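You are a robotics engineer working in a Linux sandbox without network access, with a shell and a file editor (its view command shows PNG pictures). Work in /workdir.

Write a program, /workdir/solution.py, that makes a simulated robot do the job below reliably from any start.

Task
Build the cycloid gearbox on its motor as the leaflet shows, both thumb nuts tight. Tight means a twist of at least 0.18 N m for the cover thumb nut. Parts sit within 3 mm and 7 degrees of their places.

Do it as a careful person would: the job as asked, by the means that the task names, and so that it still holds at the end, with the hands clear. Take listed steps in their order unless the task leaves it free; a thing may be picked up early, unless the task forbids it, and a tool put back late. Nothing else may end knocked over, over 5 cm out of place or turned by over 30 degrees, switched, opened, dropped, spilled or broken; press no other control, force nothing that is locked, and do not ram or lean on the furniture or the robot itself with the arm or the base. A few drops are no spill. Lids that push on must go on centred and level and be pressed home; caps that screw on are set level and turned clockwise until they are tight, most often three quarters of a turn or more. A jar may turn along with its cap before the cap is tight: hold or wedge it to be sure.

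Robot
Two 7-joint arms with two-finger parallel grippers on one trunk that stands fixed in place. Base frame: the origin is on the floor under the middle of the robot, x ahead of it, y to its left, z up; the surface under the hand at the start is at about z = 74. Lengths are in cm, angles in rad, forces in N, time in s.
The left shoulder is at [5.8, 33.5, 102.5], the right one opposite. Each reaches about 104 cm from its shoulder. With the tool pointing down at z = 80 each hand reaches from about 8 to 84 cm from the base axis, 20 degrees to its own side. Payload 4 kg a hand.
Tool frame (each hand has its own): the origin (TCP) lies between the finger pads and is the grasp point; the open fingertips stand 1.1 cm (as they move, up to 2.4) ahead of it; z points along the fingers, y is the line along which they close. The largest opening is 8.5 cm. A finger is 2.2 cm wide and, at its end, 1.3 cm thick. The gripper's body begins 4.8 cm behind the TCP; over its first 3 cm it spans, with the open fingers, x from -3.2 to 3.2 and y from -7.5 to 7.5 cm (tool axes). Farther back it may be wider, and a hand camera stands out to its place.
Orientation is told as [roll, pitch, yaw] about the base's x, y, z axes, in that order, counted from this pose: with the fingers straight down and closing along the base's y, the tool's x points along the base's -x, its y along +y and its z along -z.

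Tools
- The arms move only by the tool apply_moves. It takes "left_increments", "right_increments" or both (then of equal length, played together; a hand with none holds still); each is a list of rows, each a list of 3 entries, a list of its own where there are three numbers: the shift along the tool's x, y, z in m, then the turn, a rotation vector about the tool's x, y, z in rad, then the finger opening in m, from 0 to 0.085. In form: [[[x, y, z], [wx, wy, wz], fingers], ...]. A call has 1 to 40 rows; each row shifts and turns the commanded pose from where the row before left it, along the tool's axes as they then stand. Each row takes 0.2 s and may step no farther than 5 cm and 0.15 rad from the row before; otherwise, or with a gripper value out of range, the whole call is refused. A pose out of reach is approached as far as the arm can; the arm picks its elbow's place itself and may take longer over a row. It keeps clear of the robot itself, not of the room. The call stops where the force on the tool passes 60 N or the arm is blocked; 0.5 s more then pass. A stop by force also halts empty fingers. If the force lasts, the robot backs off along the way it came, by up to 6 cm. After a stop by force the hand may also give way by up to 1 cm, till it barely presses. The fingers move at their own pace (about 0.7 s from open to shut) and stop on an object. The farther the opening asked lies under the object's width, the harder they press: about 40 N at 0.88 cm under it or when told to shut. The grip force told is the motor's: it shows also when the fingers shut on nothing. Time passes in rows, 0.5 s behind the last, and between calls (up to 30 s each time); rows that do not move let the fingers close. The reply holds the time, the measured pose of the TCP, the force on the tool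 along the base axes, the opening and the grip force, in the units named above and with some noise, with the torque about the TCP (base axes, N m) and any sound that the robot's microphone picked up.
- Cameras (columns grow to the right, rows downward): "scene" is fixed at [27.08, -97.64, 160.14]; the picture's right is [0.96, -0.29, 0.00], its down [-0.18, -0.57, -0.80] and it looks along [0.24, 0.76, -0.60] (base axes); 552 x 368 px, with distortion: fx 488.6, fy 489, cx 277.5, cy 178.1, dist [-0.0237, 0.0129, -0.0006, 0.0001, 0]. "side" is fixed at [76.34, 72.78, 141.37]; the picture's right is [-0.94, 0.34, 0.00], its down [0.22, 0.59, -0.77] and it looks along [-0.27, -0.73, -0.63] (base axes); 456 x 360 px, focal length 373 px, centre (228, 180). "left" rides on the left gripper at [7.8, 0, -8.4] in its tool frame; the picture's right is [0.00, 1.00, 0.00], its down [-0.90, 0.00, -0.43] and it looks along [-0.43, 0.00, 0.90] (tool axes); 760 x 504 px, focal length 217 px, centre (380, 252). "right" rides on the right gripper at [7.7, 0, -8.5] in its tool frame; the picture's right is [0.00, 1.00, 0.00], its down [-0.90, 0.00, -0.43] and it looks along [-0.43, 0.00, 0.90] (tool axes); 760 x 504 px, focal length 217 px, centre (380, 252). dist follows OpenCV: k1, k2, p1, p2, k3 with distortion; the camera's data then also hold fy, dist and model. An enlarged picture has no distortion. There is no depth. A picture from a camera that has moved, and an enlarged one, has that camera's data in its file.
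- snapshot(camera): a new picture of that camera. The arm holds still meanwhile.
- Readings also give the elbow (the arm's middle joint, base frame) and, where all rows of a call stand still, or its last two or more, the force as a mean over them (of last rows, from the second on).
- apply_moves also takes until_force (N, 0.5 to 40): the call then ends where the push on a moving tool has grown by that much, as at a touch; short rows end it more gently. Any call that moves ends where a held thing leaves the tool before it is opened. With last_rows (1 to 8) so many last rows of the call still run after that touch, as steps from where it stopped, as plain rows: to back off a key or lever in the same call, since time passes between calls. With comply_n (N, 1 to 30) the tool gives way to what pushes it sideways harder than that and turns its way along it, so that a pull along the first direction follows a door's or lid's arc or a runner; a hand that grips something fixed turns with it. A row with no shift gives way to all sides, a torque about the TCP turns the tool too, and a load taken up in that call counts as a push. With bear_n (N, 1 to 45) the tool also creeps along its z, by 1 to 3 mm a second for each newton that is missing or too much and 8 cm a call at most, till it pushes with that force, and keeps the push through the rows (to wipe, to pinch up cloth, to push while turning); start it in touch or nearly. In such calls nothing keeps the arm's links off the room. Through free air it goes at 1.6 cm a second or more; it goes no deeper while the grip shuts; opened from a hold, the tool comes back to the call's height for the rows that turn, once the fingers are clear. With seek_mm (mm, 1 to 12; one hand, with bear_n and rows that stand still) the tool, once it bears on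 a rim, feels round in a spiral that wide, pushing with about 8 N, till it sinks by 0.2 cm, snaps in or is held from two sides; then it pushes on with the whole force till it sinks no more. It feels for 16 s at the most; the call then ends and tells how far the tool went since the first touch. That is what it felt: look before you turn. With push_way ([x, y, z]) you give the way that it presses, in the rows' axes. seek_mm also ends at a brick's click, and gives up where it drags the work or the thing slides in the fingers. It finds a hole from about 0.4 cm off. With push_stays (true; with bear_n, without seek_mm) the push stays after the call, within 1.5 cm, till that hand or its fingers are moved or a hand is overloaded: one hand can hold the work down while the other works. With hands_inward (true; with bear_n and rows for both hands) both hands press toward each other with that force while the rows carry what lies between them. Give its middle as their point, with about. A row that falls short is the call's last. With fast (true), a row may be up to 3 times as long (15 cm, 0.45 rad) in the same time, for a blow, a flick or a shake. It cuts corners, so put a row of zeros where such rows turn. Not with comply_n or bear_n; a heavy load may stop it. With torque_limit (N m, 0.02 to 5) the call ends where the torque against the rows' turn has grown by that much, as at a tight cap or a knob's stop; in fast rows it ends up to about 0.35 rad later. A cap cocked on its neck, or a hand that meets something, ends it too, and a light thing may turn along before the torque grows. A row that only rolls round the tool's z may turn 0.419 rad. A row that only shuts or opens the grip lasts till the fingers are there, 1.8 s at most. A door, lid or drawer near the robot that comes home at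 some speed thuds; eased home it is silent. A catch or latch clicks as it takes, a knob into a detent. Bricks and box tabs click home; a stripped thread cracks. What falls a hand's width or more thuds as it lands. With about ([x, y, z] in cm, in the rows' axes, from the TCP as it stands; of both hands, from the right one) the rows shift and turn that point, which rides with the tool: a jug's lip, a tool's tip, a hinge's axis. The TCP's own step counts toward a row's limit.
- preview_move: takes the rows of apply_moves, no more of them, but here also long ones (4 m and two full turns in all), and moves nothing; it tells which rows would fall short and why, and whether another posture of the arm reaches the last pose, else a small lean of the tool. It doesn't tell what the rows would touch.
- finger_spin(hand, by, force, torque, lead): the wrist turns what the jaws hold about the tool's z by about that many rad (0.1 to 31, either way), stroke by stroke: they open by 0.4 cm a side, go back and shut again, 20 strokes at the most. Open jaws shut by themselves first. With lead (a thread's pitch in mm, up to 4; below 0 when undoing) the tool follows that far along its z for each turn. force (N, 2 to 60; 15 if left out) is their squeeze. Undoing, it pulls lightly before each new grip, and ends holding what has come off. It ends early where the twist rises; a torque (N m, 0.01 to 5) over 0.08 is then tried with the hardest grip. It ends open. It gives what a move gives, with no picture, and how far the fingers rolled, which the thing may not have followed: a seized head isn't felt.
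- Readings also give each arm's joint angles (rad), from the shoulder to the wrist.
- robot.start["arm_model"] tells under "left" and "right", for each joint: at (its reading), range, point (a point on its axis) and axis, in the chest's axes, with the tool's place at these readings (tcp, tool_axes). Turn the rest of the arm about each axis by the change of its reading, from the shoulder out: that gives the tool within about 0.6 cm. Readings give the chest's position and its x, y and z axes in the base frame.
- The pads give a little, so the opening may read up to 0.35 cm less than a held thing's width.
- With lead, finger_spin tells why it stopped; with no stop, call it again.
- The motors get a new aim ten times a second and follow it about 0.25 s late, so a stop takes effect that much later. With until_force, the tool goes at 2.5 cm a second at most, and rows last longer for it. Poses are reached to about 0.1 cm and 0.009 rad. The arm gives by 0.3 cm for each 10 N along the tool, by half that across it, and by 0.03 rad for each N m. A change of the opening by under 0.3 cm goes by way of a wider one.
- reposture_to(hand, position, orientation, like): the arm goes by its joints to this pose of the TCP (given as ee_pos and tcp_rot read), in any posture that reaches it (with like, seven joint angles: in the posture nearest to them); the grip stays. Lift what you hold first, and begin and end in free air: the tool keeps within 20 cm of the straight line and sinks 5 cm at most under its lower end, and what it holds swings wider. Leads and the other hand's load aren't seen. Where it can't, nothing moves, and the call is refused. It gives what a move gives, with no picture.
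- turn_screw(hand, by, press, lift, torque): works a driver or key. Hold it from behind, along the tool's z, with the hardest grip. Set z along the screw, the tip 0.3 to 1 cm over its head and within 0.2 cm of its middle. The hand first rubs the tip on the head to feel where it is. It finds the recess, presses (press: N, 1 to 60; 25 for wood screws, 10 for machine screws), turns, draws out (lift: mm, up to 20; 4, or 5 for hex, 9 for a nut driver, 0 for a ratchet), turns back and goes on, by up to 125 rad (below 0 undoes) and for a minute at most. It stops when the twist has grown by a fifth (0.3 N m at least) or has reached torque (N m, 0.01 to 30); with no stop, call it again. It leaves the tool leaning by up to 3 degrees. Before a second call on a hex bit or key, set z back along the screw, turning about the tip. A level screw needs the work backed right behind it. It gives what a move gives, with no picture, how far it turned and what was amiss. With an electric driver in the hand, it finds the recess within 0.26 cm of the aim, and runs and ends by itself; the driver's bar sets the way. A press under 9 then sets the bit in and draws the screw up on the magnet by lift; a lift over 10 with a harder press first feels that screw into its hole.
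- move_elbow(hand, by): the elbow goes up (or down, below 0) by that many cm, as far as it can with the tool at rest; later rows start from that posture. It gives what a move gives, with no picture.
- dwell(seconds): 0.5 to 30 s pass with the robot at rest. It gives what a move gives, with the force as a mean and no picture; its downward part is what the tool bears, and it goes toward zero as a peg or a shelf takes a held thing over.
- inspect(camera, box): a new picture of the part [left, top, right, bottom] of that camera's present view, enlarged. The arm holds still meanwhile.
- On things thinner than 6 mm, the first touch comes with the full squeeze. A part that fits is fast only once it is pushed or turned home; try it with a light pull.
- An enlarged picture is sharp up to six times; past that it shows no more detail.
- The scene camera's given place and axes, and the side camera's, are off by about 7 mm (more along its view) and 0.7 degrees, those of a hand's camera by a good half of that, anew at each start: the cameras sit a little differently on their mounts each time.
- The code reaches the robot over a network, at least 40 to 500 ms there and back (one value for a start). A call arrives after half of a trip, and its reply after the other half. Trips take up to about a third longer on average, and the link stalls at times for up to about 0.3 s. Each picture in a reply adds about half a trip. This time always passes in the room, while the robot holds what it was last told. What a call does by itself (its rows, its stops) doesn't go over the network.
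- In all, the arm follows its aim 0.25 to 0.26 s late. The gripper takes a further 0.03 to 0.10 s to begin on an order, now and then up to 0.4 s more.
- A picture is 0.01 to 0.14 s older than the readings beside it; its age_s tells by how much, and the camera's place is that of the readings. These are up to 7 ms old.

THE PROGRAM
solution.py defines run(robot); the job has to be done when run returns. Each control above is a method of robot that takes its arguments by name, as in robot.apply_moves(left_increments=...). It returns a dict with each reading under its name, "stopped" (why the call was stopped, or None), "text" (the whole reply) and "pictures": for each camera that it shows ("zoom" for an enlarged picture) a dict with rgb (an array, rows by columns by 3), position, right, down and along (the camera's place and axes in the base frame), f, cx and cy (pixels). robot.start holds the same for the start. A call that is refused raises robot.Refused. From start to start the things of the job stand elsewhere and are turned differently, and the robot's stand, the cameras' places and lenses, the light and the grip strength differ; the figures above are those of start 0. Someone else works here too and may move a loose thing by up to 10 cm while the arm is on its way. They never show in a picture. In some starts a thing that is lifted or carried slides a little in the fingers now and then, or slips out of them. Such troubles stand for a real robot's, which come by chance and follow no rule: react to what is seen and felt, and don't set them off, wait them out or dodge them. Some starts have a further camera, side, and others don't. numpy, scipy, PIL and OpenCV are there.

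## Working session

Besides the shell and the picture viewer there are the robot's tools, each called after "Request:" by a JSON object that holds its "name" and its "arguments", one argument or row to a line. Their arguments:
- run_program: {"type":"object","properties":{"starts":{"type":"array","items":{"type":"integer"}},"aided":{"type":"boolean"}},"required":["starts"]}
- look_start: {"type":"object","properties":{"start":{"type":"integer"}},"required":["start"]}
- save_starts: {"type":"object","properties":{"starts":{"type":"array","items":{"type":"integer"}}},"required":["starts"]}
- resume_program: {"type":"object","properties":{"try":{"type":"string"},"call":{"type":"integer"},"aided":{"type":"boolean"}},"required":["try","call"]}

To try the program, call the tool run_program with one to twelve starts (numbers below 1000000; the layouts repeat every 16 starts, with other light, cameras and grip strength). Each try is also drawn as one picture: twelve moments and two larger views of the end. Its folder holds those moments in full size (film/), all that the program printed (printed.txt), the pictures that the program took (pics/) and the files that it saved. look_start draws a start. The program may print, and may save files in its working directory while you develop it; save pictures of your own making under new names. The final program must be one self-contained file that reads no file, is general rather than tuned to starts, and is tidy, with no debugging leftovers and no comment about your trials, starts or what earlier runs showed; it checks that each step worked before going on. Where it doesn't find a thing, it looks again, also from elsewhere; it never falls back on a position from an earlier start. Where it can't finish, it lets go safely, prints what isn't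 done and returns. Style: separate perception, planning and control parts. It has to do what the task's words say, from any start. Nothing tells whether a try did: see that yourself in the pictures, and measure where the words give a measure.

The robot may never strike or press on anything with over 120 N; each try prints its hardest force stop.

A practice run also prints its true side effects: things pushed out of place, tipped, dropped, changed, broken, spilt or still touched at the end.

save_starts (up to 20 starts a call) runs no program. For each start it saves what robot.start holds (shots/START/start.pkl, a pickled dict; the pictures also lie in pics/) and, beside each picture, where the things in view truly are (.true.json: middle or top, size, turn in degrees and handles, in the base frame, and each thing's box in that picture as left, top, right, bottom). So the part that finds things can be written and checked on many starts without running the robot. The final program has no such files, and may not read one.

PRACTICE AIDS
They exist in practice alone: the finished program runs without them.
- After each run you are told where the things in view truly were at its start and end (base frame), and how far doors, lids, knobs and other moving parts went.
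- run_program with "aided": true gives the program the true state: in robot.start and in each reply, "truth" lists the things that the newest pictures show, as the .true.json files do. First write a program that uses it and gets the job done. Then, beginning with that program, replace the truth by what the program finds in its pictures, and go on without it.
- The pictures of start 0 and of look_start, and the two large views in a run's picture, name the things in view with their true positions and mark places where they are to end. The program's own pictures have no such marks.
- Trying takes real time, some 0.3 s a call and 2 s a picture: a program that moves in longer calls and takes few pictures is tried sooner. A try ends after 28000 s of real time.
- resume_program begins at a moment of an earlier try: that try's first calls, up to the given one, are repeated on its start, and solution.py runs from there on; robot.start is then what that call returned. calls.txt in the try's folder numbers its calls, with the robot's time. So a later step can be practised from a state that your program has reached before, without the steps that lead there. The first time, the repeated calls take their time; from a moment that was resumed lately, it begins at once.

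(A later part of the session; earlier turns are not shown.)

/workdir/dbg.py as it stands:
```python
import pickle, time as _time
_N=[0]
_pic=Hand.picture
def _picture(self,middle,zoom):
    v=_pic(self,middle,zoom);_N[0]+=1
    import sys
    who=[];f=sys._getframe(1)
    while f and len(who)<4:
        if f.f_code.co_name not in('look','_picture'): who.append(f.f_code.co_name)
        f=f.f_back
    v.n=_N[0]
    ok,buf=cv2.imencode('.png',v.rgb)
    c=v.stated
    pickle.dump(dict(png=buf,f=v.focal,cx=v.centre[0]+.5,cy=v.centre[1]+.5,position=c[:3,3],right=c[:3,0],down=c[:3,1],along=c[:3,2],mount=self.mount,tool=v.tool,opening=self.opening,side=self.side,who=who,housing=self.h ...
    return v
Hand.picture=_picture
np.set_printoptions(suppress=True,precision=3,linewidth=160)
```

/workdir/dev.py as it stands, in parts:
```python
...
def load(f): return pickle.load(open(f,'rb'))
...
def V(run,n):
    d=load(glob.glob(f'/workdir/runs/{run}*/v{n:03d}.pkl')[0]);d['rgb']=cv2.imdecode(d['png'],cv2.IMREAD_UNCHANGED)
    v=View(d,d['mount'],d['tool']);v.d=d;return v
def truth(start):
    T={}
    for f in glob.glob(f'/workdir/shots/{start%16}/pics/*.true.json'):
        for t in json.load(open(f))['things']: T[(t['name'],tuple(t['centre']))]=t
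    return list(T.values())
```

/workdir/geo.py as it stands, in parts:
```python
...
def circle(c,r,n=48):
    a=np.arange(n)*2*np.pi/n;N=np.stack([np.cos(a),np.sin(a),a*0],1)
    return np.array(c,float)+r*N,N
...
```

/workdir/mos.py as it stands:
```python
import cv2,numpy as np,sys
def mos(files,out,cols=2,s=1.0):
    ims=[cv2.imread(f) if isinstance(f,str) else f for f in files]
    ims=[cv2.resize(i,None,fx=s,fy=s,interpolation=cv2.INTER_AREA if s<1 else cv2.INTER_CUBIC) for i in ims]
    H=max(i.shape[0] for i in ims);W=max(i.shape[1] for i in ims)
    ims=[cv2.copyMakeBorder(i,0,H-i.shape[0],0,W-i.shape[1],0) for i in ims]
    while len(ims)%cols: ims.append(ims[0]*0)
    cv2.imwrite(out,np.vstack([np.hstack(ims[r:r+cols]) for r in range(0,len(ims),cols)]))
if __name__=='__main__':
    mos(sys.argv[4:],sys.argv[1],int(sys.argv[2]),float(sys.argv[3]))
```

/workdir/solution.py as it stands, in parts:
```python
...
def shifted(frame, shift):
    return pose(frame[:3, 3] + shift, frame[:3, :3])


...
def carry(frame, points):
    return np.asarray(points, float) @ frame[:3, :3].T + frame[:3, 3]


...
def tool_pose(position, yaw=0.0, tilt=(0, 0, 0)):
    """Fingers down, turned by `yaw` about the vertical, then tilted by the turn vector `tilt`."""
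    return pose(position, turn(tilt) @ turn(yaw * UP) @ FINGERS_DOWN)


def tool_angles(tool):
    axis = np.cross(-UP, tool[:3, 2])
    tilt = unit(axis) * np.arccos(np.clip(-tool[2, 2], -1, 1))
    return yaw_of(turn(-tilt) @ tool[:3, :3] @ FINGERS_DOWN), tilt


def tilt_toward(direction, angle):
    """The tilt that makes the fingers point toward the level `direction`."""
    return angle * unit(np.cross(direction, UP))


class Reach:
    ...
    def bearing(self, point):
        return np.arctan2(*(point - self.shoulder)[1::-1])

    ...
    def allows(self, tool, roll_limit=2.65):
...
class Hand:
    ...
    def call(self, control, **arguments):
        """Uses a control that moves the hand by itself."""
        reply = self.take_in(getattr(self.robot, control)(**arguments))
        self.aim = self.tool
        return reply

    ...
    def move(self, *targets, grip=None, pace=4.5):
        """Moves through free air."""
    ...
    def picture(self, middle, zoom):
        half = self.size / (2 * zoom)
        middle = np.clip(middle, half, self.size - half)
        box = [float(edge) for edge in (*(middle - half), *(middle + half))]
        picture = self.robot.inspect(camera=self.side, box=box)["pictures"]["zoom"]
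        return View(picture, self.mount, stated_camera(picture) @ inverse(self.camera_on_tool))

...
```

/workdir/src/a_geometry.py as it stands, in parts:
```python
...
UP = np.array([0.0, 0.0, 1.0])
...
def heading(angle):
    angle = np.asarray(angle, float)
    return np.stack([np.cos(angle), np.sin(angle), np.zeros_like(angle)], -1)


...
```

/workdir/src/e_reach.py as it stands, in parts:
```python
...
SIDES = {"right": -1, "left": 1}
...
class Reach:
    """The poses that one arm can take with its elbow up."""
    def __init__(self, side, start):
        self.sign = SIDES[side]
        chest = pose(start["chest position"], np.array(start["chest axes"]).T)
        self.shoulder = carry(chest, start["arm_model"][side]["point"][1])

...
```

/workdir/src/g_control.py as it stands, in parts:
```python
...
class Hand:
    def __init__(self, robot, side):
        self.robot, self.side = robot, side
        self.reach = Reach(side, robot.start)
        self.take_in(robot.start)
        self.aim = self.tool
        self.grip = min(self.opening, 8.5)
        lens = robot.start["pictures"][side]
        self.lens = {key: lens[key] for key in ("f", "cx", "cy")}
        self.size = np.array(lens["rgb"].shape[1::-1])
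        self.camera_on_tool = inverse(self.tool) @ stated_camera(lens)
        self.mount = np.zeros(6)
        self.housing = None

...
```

```bash
cd /workdir && cat > t10.py <<'E'
from dev import *
ims=[]
col={'yellow cam':(0,220,255),'orange lobed disc':(0,140,255),'green cam':(0,200,0),'blue lobed disc':(255,80,0),'ring roller':(120,120,120),'output flange':(0,0,200),'ball bearing':(200,200,0),'gearbox cover':(80,80,80),'cover thumb nut':(0,0,0)}
k=3.4
for s in range(16):
    st=load(f'shots/{s}/start.pkl')
    im=np.full((int(65*k),int(130*k),3),255,np.uint8)
    P=lambda x,y:(int((65-y)*k),int((95-x)*k))
    for side in SIDES:
        r=Reach(side,st)
        cv2.circle(im,P(*r.shoulder[:2]),int(71*k),(200,200,200),1)
    line=f'{s}: '
    for t in truth(s):
        c=t['centre'];cv2.circle(im,P(*c[:2]),int(min(t['size'][:2])/2*k),col[t['name']],-1)
        if t['name']=='gearbox cover':
            d=heading(np.radians(t['yaw']))*7.6
            if t['size'][0]<t['size'][1]: d=np.cross(UP,d)
            cv2.line(im,P(*(c+d)[:2]),P(*(c-d)[:2]),(80,80,80),3)
        if t['name']!='ring roller': line+=f"{t['name'].split()[0][:3]}({c[0]:.0f},{c[1]:.0f}) "
    R=np.array([t['centre'] for t in truth(s) if t['name']=='ring roller'])
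    print(line,'rack',R.mean(0).round(0)[:2],len(R),'side' in st['pictures'], st['chest position'],np.array(st['chest axes'])[0])
    cv2.putText(im,str(s),(5,20),0,.7,(0,0,0));cv2.rectangle(im,(0,0),im.shape[1::-1],(0,0,0))
    ims.append(im)
mos(ims,'v/a.png',4)
E
python3 t10.py
```

```text
0: yel(71,-3) ora(56,8) gre(45,-10) blu(49,23) out(60,39) bal(64,-19) gea(76,-25) cov(56,22)  rack [ 50. -30.] 8 True [-0.01, 0.0, 102.47] [1. 0. 0.]
1: yel(51,-12) ora(72,16) gre(77,-2) blu(60,16) out(73,33) bal(60,4) gea(73,-35) cov(83,0)  rack [ 56. -37.] 8 True [-0.0, 0.01, 102.45] [1. 0. 0.]
2: yel(80,39) ora(70,34) gre(51,25) blu(55,15) out(54,45) bal(66,20) gea(75,1) cov(52,5)  rack [ 66. -24.] 8 True [0.01, -0.01, 102.48] [1. 0. 0.]
3: yel(54,42) ora(91,28) gre(57,-7) blu(52,14) out(70,16) bal(76,-0) gea(78,-16) cov(72,28)  rack [ 59. -22.] 8 True [-0.01, 0.0, 102.5] [1. 0. 0.]
4: yel(73,-4) ora(52,-15) gre(70,-23) blu(61,19) out(64,4) bal(55,-0) gea(79,-35) cov(74,27)  rack [ 54. -30.] 8 True [0.0, 0.02, 102.48] [1. 0. 0.]
5: yel(80,24) ora(55,16) gre(77,14) blu(67,15) out(58,1) bal(72,22) gea(77,-9) cov(74,6)  rack [ 63. -37.] 8 True [0.0, 0.02, 102.49] [1. 0. 0.]
6: yel(49,-6) ora(67,24) gre(75,-10) blu(56,29) out(55,11) bal(74,13) gea(74,-29) cov(81,-16)  rack [ 56. -26.] 8 True [-0.01, -0.01, 102.48] [1. 0. 0.]
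7: yel(58,24) ora(74,24) gre(66,-28) blu(88,10) out(55,-21) bal(65,15) gea(83,-7) cov(66,4)  rack [ 64. -44.] 8 True [0.0, -0.02, 102.48] [1. 0. 0.]
8: yel(71,-18) ora(69,-9) gre(46,-6) blu(55,-4) out(62,20) bal(70,1) gea(70,-40) cov(47,7)  rack [ 50. -33.] 8 True [0.0, -0.0, 102.46] [1. 0. 0.]
9: yel(72,-17) ora(60,14) gre(80,-21) blu(54,1) out(71,-2) bal(83,20) gea(82,-35) cov(84,-10)  rack [ 62. -32.] 8 True [-0.0, -0.0, 102.49] [1. 0. 0.]
10: yel(61,4) ora(53,26) gre(75,-3) blu(52,8) out(48,-6) bal(70,15) gea(71,-25) cov(62,36)  rack [ 55. -33.] 8 True [0.02, -0.0, 102.5] [1. 0. 0.]
11: yel(47,13) ora(54,15) gre(45,-12) blu(59,30) out(68,10) bal(68,-5) gea(71,-33) cov(77,2)  rack [ 54. -29.] 8 True [0.01, -0.01, 102.49] [1. 0. 0.]
12: yel(64,-4) ora(53,-18) gre(57,-0) blu(65,19) out(74,16) bal(69,3) gea(75,-35) cov(63,30)  rack [ 59. -36.] 8 True [0.0, 0.01, 102.5] [1. 0. 0.]
13: yel(54,-1) ora(62,33) gre(76,47) blu(68,48) out(54,45) bal(55,16) gea(74,-1) cov(79,19)  rack [ 60. -23.] 8 True [0.01, 0.01, 102.48] [1. 0. 0.]
14: yel(72,18) ora(75,-6) gre(47,-18) blu(47,3) out(61,17) bal(63,3) gea(73,-31) cov(49,-5)  rack [ 56. -41.] 8 True [-0.0, -0.01, 102.47] [1. 0. 0.]
15: yel(67,27) ora(75,31) gre(81,20) blu(53,14) out(66,47) bal(74,9) gea(75,-16) cov(76,-2)  rack [ 58. -25.] 8 True [-0.02, -0.0, 102.49] [1. 0. 0.]
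```

View /workdir/v/a.png

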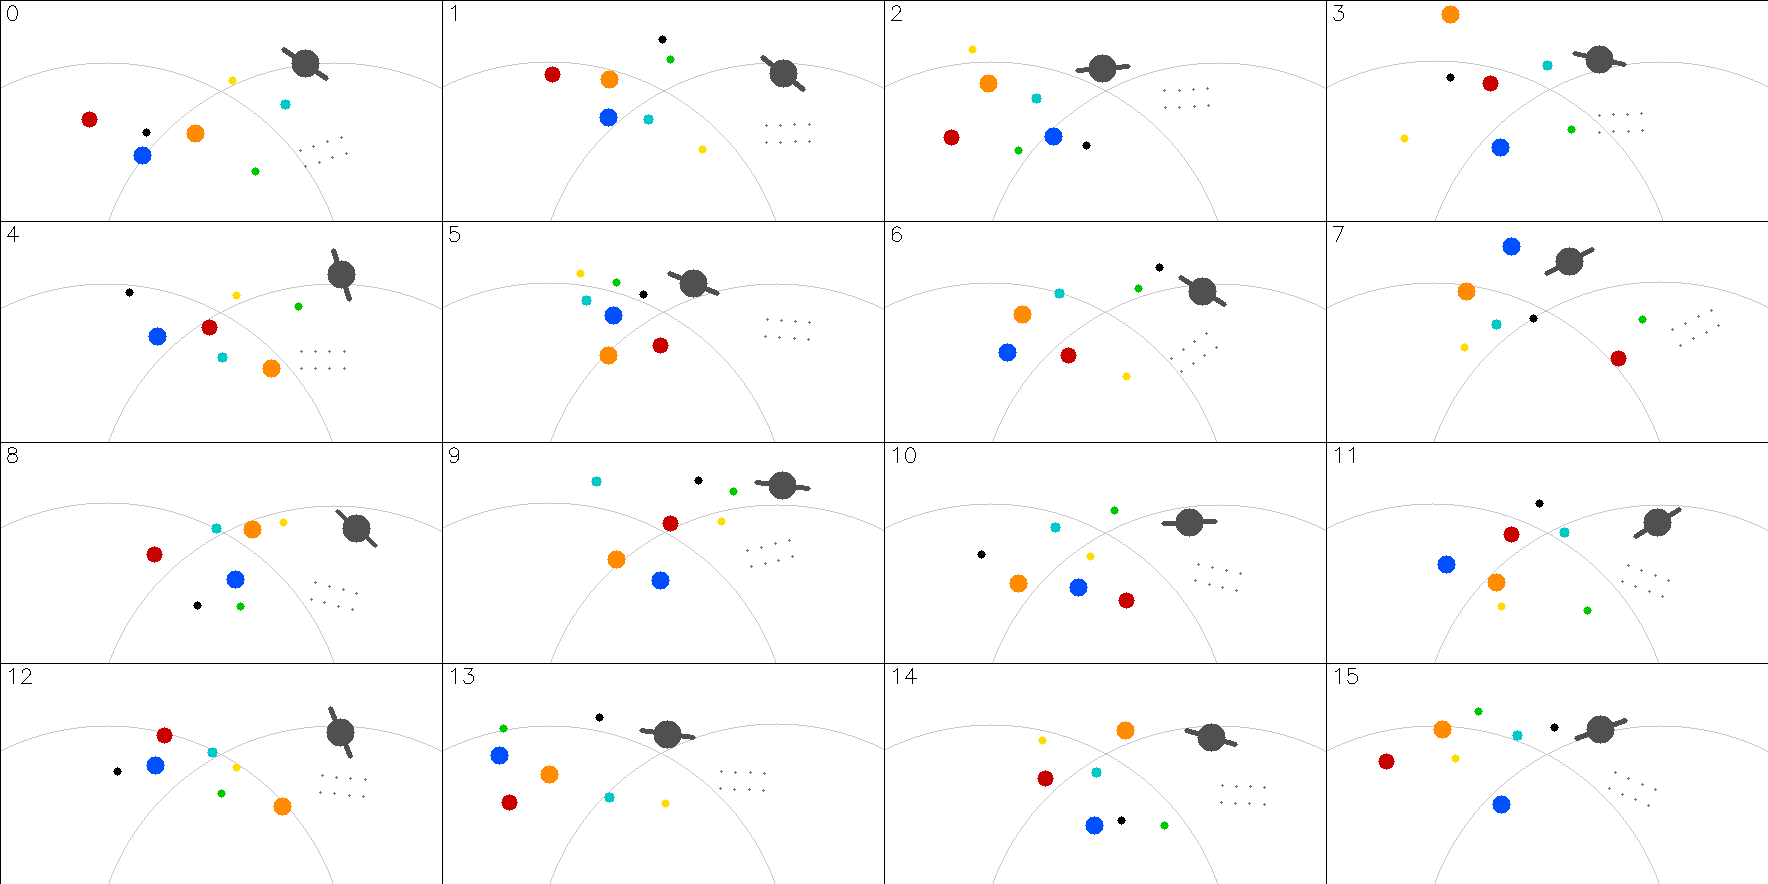

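```bash
cd /workdir && python3 - <<'E'
exec(open('dev.py').read())
print({s:sorted({t['foot_top_z'][0] for t in truth(s)}) for s in range(16)})
for s in range(16):
    st=load(f'shots/{s}/start.pkl');print(s,st['left_ee_pos'],st['right_ee_pos'],np.round(st['left_joint angles'],1),np.round(st['right_joint angles'],1))
print(st['arm_model']['right']['range'],st['arm_model']['left']['range'])
E
cat > probe.py <<'E'
def vantage(h,point,spot,yaws,tilts):
    out=heading(h.reach.bearing(point))
    for t in tilts:
        for y in yaws:
            T=tool_pose([0,0,0],h.reach.bearing(point)+np.pi+y,tilt_toward(out,t))
            T=shifted(T,point-carry(T,spot))
            if h.reach.allows(T): return T
def run(robot):
    for side in SIDES:
        h=Hand(robot,side);s=SIDES[side]
        park=tool_pose([36,42*s,108],np.pi)
        h.move(park);print(h.reply[side+'_joint angles'],h.reply[side+'_elbow'])
        for x,y in ([(58,-34),(82,-34),(82,0),(58,0)] if s<0 else [(58,34),(82,34)]):
            T=vantage(h,np.array([x,y,74.]),[5,0,33],[0],np.arange(0,1,.05))
            h.move(T);print(T[:3,3],tool_angles(T),h.reply[side+'_joint angles'])
            h.picture([380,140],1.8)
        h.move(park);print(h.reply[side+'_joint angles'],h.reply[side+'_elbow'])
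E
cat src/[a-g]_*.py dbg.py probe.py > solution.py
```

```text
{0: [74.0, 74.6], 1: [74.0, 74.6], 2: [74.0, 74.6], 3: [74.0, 74.6], 4: [74.0, 74.6], 5: [74.0, 74.6], 6: [74.0, 74.6], 7: [74.0, 74.6], 8: [74.0, 74.6], 9: [74.0, 74.6], 10: [74.0, 74.6], 11: [74.0, 74.6], 12: [74.0, 74.6], 13: [74.0, 74.6], 14: [74.0, 74.6], 15: [74.0, 74.6]}
0 [48.67, 24.19, 103.35] [41.25, -20.33, 108.98] [-0.3  0.4 -0.8  1.5  0.3  1.4  2.6] [-0.5  0.3 -1.1  1.5  0.3  1.5  2.5]
1 [44.95, 9.72, 111.22] [44.81, -30.72, 106.19] [ 0.3  0.4 -0.4  1.2  0.1  1.6  2.5] [-0.8  0.6 -1.4  1.6  0.6  1.5  2.5]
2 [40.77, 21.29, 111.69] [44.1, -61.0, 105.77] [-0.2  0.2 -0.7  1.5  0.1  1.5  2.7] [-0.3  0.4  0.5  1.3 -0.2  1.4 -2.3]
3 [45.12, 30.32, 104.78] [44.53, -11.51, 111.97] [ 2.3 -0.9  1.3  1.6  0.8  1.7  2.2] [ 0.2  0.3 -0.5  1.2  0.2  1.6  2.5]
4 [42.99, 16.35, 105.43] [47.07, -27.2, 108.78] [-0.3  0.4 -1.1  1.5  0.4  1.4  2.4] [-0.7  0.6 -1.4  1.4  0.6  1.6  2.4]
5 [51.05, 18.61, 104.81] [46.94, -27.42, 106.01] [-0.2  0.5 -0.8  1.3  0.4  1.5  2.5] [-0.7  0.6 -1.4  1.5  0.6  1.5  2.5]
6 [52.82, 12.75, 103.04] [41.39, -20.04, 108.01] [ 0.1  0.6 -0.6  1.2  0.3  1.4  2.5] [-0.5  0.4 -1.3  1.5  0.4  1.5  2.4]
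7 [45.49, 6.8, 103.31] [53.18, -38.84, 103.37] [ 0.2  0.5 -0.6  1.4  0.3  1.4  2.3] [ 0.5  0.5  1.   1.4 -0.4  1.4 -2.6]
8 [45.34, 7.57, 108.26] [38.44, -25.22, 113.64] [ 0.4  0.4 -0.3  1.3  0.1  1.5  2.5] [-0.9  0.4 -1.6  1.5  0.4  1.7  2.4]
9 [36.45, 9.16, 113.71] [46.19, -28.65, 105.23] [ 0.7  0.2  0.   1.4 -0.   1.6  2.5] [-0.7  0.6 -1.4  1.5  0.6  1.5  2.5]
10 [42.44, 17.71, 110.69] [42.12, -18.43, 107.68] [-0.1  0.2 -0.6  1.4  0.1  1.5  2.6] [-0.3  0.3 -0.9  1.5  0.2  1.4  2.5]
11 [41.07, 20.71, 111.14] [40.39, -21.97, 112.41] [-0.1  0.2 -0.5  1.5  0.1  1.5  2.7] [-0.7  0.4 -1.4  1.5  0.4  1.6  2.4]
12 [49.58, 22.3, 102.84] [40.88, -21.03, 110.91] [-0.5  0.6 -1.2  1.5  0.6  1.5  2.4] [-0.5  0.3 -1.1  1.5  0.3  1.5  2.5]
13 [38.29, 25.45, 112.03] [36.83, -7.55, 113.06] [-0.9  0.5 -1.7  1.6  0.5  1.7  2.3] [ 0.7  0.2 -0.   1.4  0.   1.6  2.5]
14 [43.61, 14.59, 106.87] [45.91, -29.1, 110.78] [ 0.1  0.3 -0.4  1.5  0.1  1.4  2.6] [-0.7  0.5 -1.4  1.4  0.5  1.6  2.5]
15 [45.54, 29.63, 106.44] [42.37, -17.87, 111.32] [-0.5  0.3 -0.8  1.5  0.2  1.4  2.8] [-0.3  0.3 -1.   1.4  0.3  1.6  2.5]
[[-3.05433, 3.05433], [-2.19911, 2.19911], [-3.05433, 3.05433], [0.03491, 2.53073], [-3.05433, 3.05433], [-2.04204, 2.04204], [-3.05433, 3.05433]] [[-3.05433, 3.05433], [-2.19911, 2.19911], [-3.05433, 3.05433], [0.03491, 2.53073], [-3.05433, 3.05433], [-2.04204, 2.04204], [-3.05433, 3.05433]]
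```

Request:
{"name": "run_program", "arguments": {
  "starts": [0]
}}

```text
start 0: the program ran to its end; ended at 31 s after 16 calls; force stops 0; side effects: none; picture: runs/010_start0/film.png
truly, at the start (base frame, cm): yellow cam middle [71.2, -3.4, 74.6], turned -17.0 degrees; orange lobed disc middle [55.8, 7.6, 74.5], turned -151.0 degrees; green cam middle [44.6, -10.2, 74.6], turned -2.0 degrees; blue lobed disc middle [49.3, 23.2, 74.5], turned -172.0 degrees; ring roller middle [46.0, -24.9, 76.9], turned -71.0 degrees; ring roller middle [47.3, -28.9, 76.9], turned -71.0 degrees; ring roller middle [48.6, -32.9, 76.9], turned -71.0 degrees; ring roller middle [50.0, -36.9, 76.9], turned -71.0 degrees; ring roller middle [50.7, -23.3, 76.9], turned -71.0 degrees; ring roller middle [52.0, -27.3, 76.9], turned -71.0 degrees; ring roller middle [53.4, -31.3, 76.9], turned -71.0 degrees; ring roller middle [54.7, -35.3, 76.9], turned -71.0 degrees; output flange middle [59.8, 38.6, 76.9], turned 89.0 degrees; ball bearing middle [64.2, -19.1, 74.5], turned -109.0 degrees; gearbox cover middle [76.2, -24.8, 74.9], turned 56.0 degrees; cover thumb nut middle [55.9, 21.9, 74.7], turned 172.0 degrees
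truly, at the end (base frame, cm): yellow cam middle [71.2, -3.4, 74.6], turned -17.0 degrees; orange lobed disc middle [55.8, 7.6, 74.5], turned -151.0 degrees; green cam middle [44.6, -10.2, 74.6], turned -2.0 degrees; blue lobed disc middle [49.3, 23.2, 74.5], turned -172.0 degrees; ring roller middle [46.0, -24.9, 76.9], turned -71.0 degrees; ring roller middle [47.3, -28.9, 76.9], turned -71.0 degrees; ring roller middle [48.6, -32.9, 76.9], turned -71.0 degrees; ring roller middle [50.0, -36.9, 76.9], turned -71.0 degrees; ring roller middle [50.7, -23.3, 76.9], turned -71.0 degrees; ring roller middle [52.0, -27.3, 76.9], turned -71.0 degrees; ring roller middle [53.4, -31.3, 76.9], turned -71.0 degrees; ring roller middle [54.7, -35.3, 76.9], turned -71.0 degrees; output flange middle [59.8, 38.6, 76.9], turned 89.0 degrees; ball bearing middle [64.2, -19.1, 74.5], turned -109.0 degrees; gearbox cover middle [76.2, -24.8, 74.9], turned 56.0 degrees; cover thumb nut middle [55.9, 21.9, 74.7], turned 172.0 degrees
[-0.791, 0.026, -0.504, 1.728, 0.01, 1.393, 0.279] [6.34, -34.03, 144.67]
[ 53.    -33.949 107.   ] (np.float64(3.131451401569253), array([ 0., -0.,  0.])) [-0.4, 0.452, -0.621, 1.278, 0.257, 1.494, -0.204]
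[ 72.125 -33.931 105.882] (np.float64(3.134642857274149), array([-0.001, -0.15 ,  0.   ])) [-0.147, 0.864, -0.525, 0.557, 0.422, 1.634, -0.136]
[ 70.088  -5.228 104.737] (np.float64(-2.72801338582042), array([ 0.1  , -0.229,  0.   ])) [0.262, 0.883, -0.565, 0.585, 0.476, 1.494, -0.152]
[ 53.79   -2.697 107.   ] (np.float64(-2.57195916196046), array([ 0., -0.,  0.])) [0.318, 0.712, -0.642, 0.853, 0.41, 1.672, -0.222]
[-0.681, 0.019, -0.394, 1.735, 0.005, 1.386, 0.283] [6.04, -33.59, 144.73]
[-0.529, 0.016, -0.237, 1.735, 0.005, 1.393, 0.288] [6.31, 33.76, 144.3]
[ 53.     33.953 107.   ] (np.float64(-3.1322041576502344), array([ 0., -0.,  0.])) [-0.246, 0.414, -0.354, 1.293, 0.14, 1.466, -0.11]
[ 72.125  33.936 105.882] (np.float64(-3.1351614520612854), array([ 0.001, -0.15 ,  0.   ])) [-0.094, 0.836, -0.281, 0.576, 0.22, 1.602, -0.066]
[-0.572, 0.016, -0.286, 1.738, 0.005, 1.386, 0.284] [6.21, 33.73, 144.59]
```

```bash
cd /workdir && cat > t9.py <<'E'
from dev import *
r=sys.argv[1]
mos([V(r,n).rgb[:,:,::-1] for n in(6,3,2,5,4,1)],'v/a.png',3,.8)
E
python3 t9.py 010; cat runs/010_start0/calls.txt
```

```text
1 5.3 s apply_moves
2 7.2 s apply_moves
3 7.5 s inspect
4 9.5 s apply_moves
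5 9.8 s inspect
6 12.2 s apply_moves
7 12.5 s inspect
8 14.4 s apply_moves
9 14.7 s inspect
10 17.8 s apply_moves
11 23.2 s apply_moves
12 25.1 s apply_moves
13 25.5 s inspect
14 27.4 s apply_moves
15 27.7 s inspect
16 30.7 s apply_moves
```

View /workdir/v/a.png

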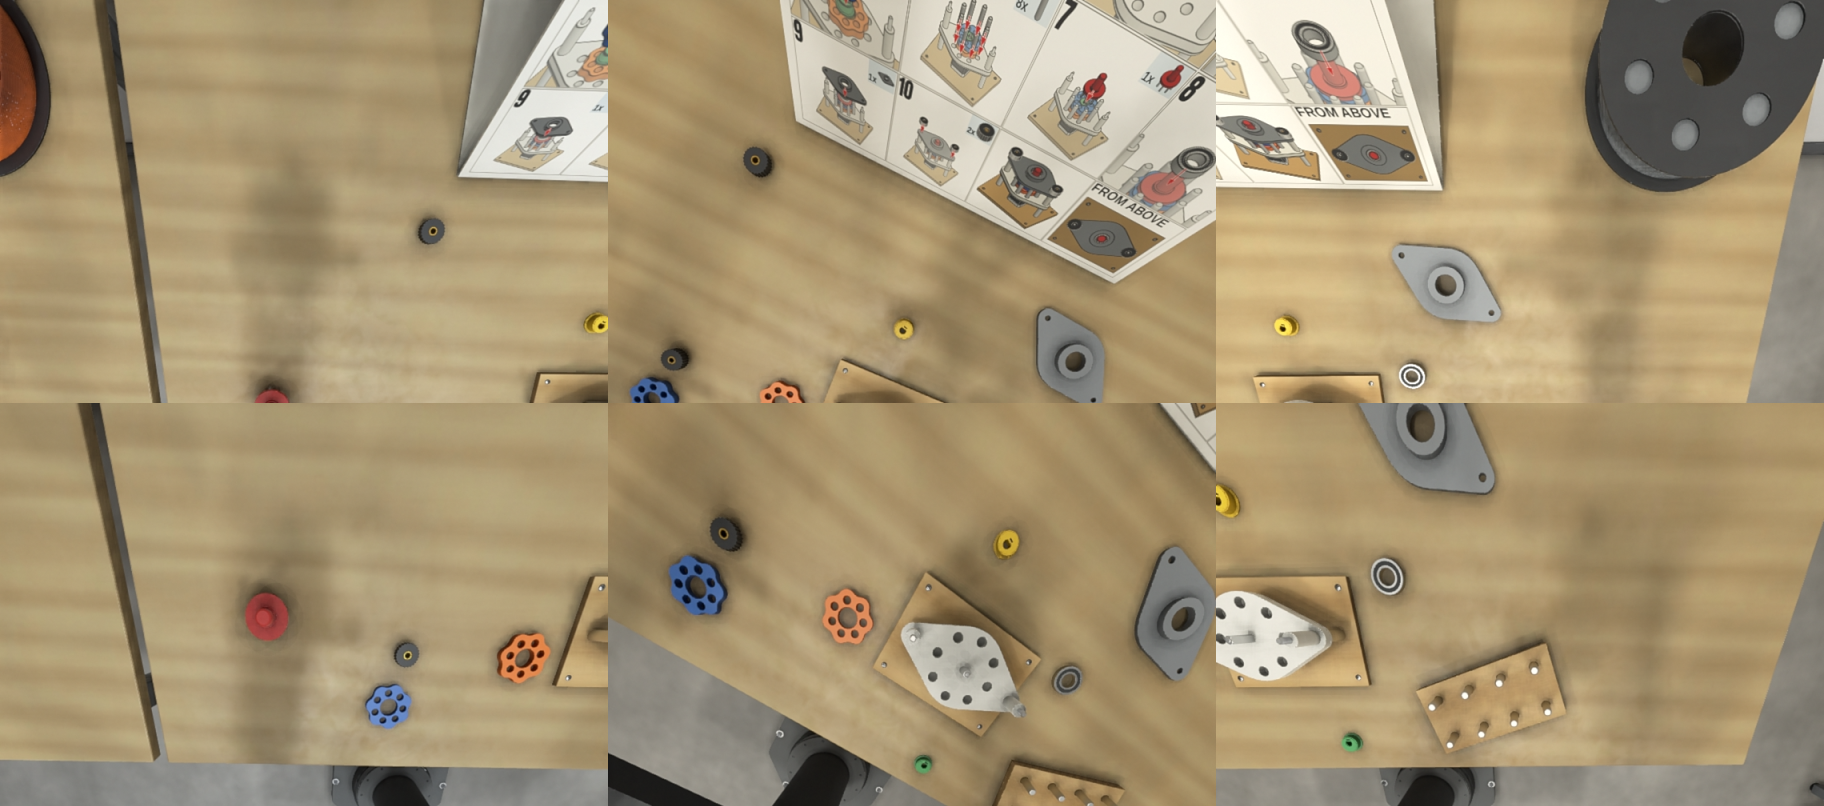

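```bash
cd /workdir && cat > probe.py <<'E'
def vantage(h,point,spot,yaws,tilts):
    out=heading(h.reach.bearing(point))
    for t in tilts:
        for y in yaws:
            T=tool_pose([0,0,0],np.pi+y,tilt_toward(out,t))
            T=shifted(T,point-carry(T,spot))
            if h.reach.allows(T): return T
def run(robot):
    H={side:Hand(robot,side) for side in SIDES}
    for side,h in H.items():
        s=SIDES[side]
        h.call('reposture_to',hand=side,position=[36,42*s,108],orientation=[0,0,np.pi],like=[-.5,.05,-.3,1.7,0,1.4,.3])
        print(h.reply[side+'_joint angles'])
    for side,h in H.items():
        s=SIDES[side]
        park=tool_pose([36,42*s,108],np.pi)
        for x,y in ([(58,-34),(80,-34),(80,0),(58,0)] if s<0 else [(58,34),(80,34)]):
            T=vantage(h,np.array([x,y,74.]),[5,0,33],[0],np.arange(0,1,.05))
            h.move(T)
            h.picture([380,140],1.8)
        h.move(park)
E
cat src/[a-g]_*.py dbg.py probe.py > solution.py
```

```text
(no output)
```

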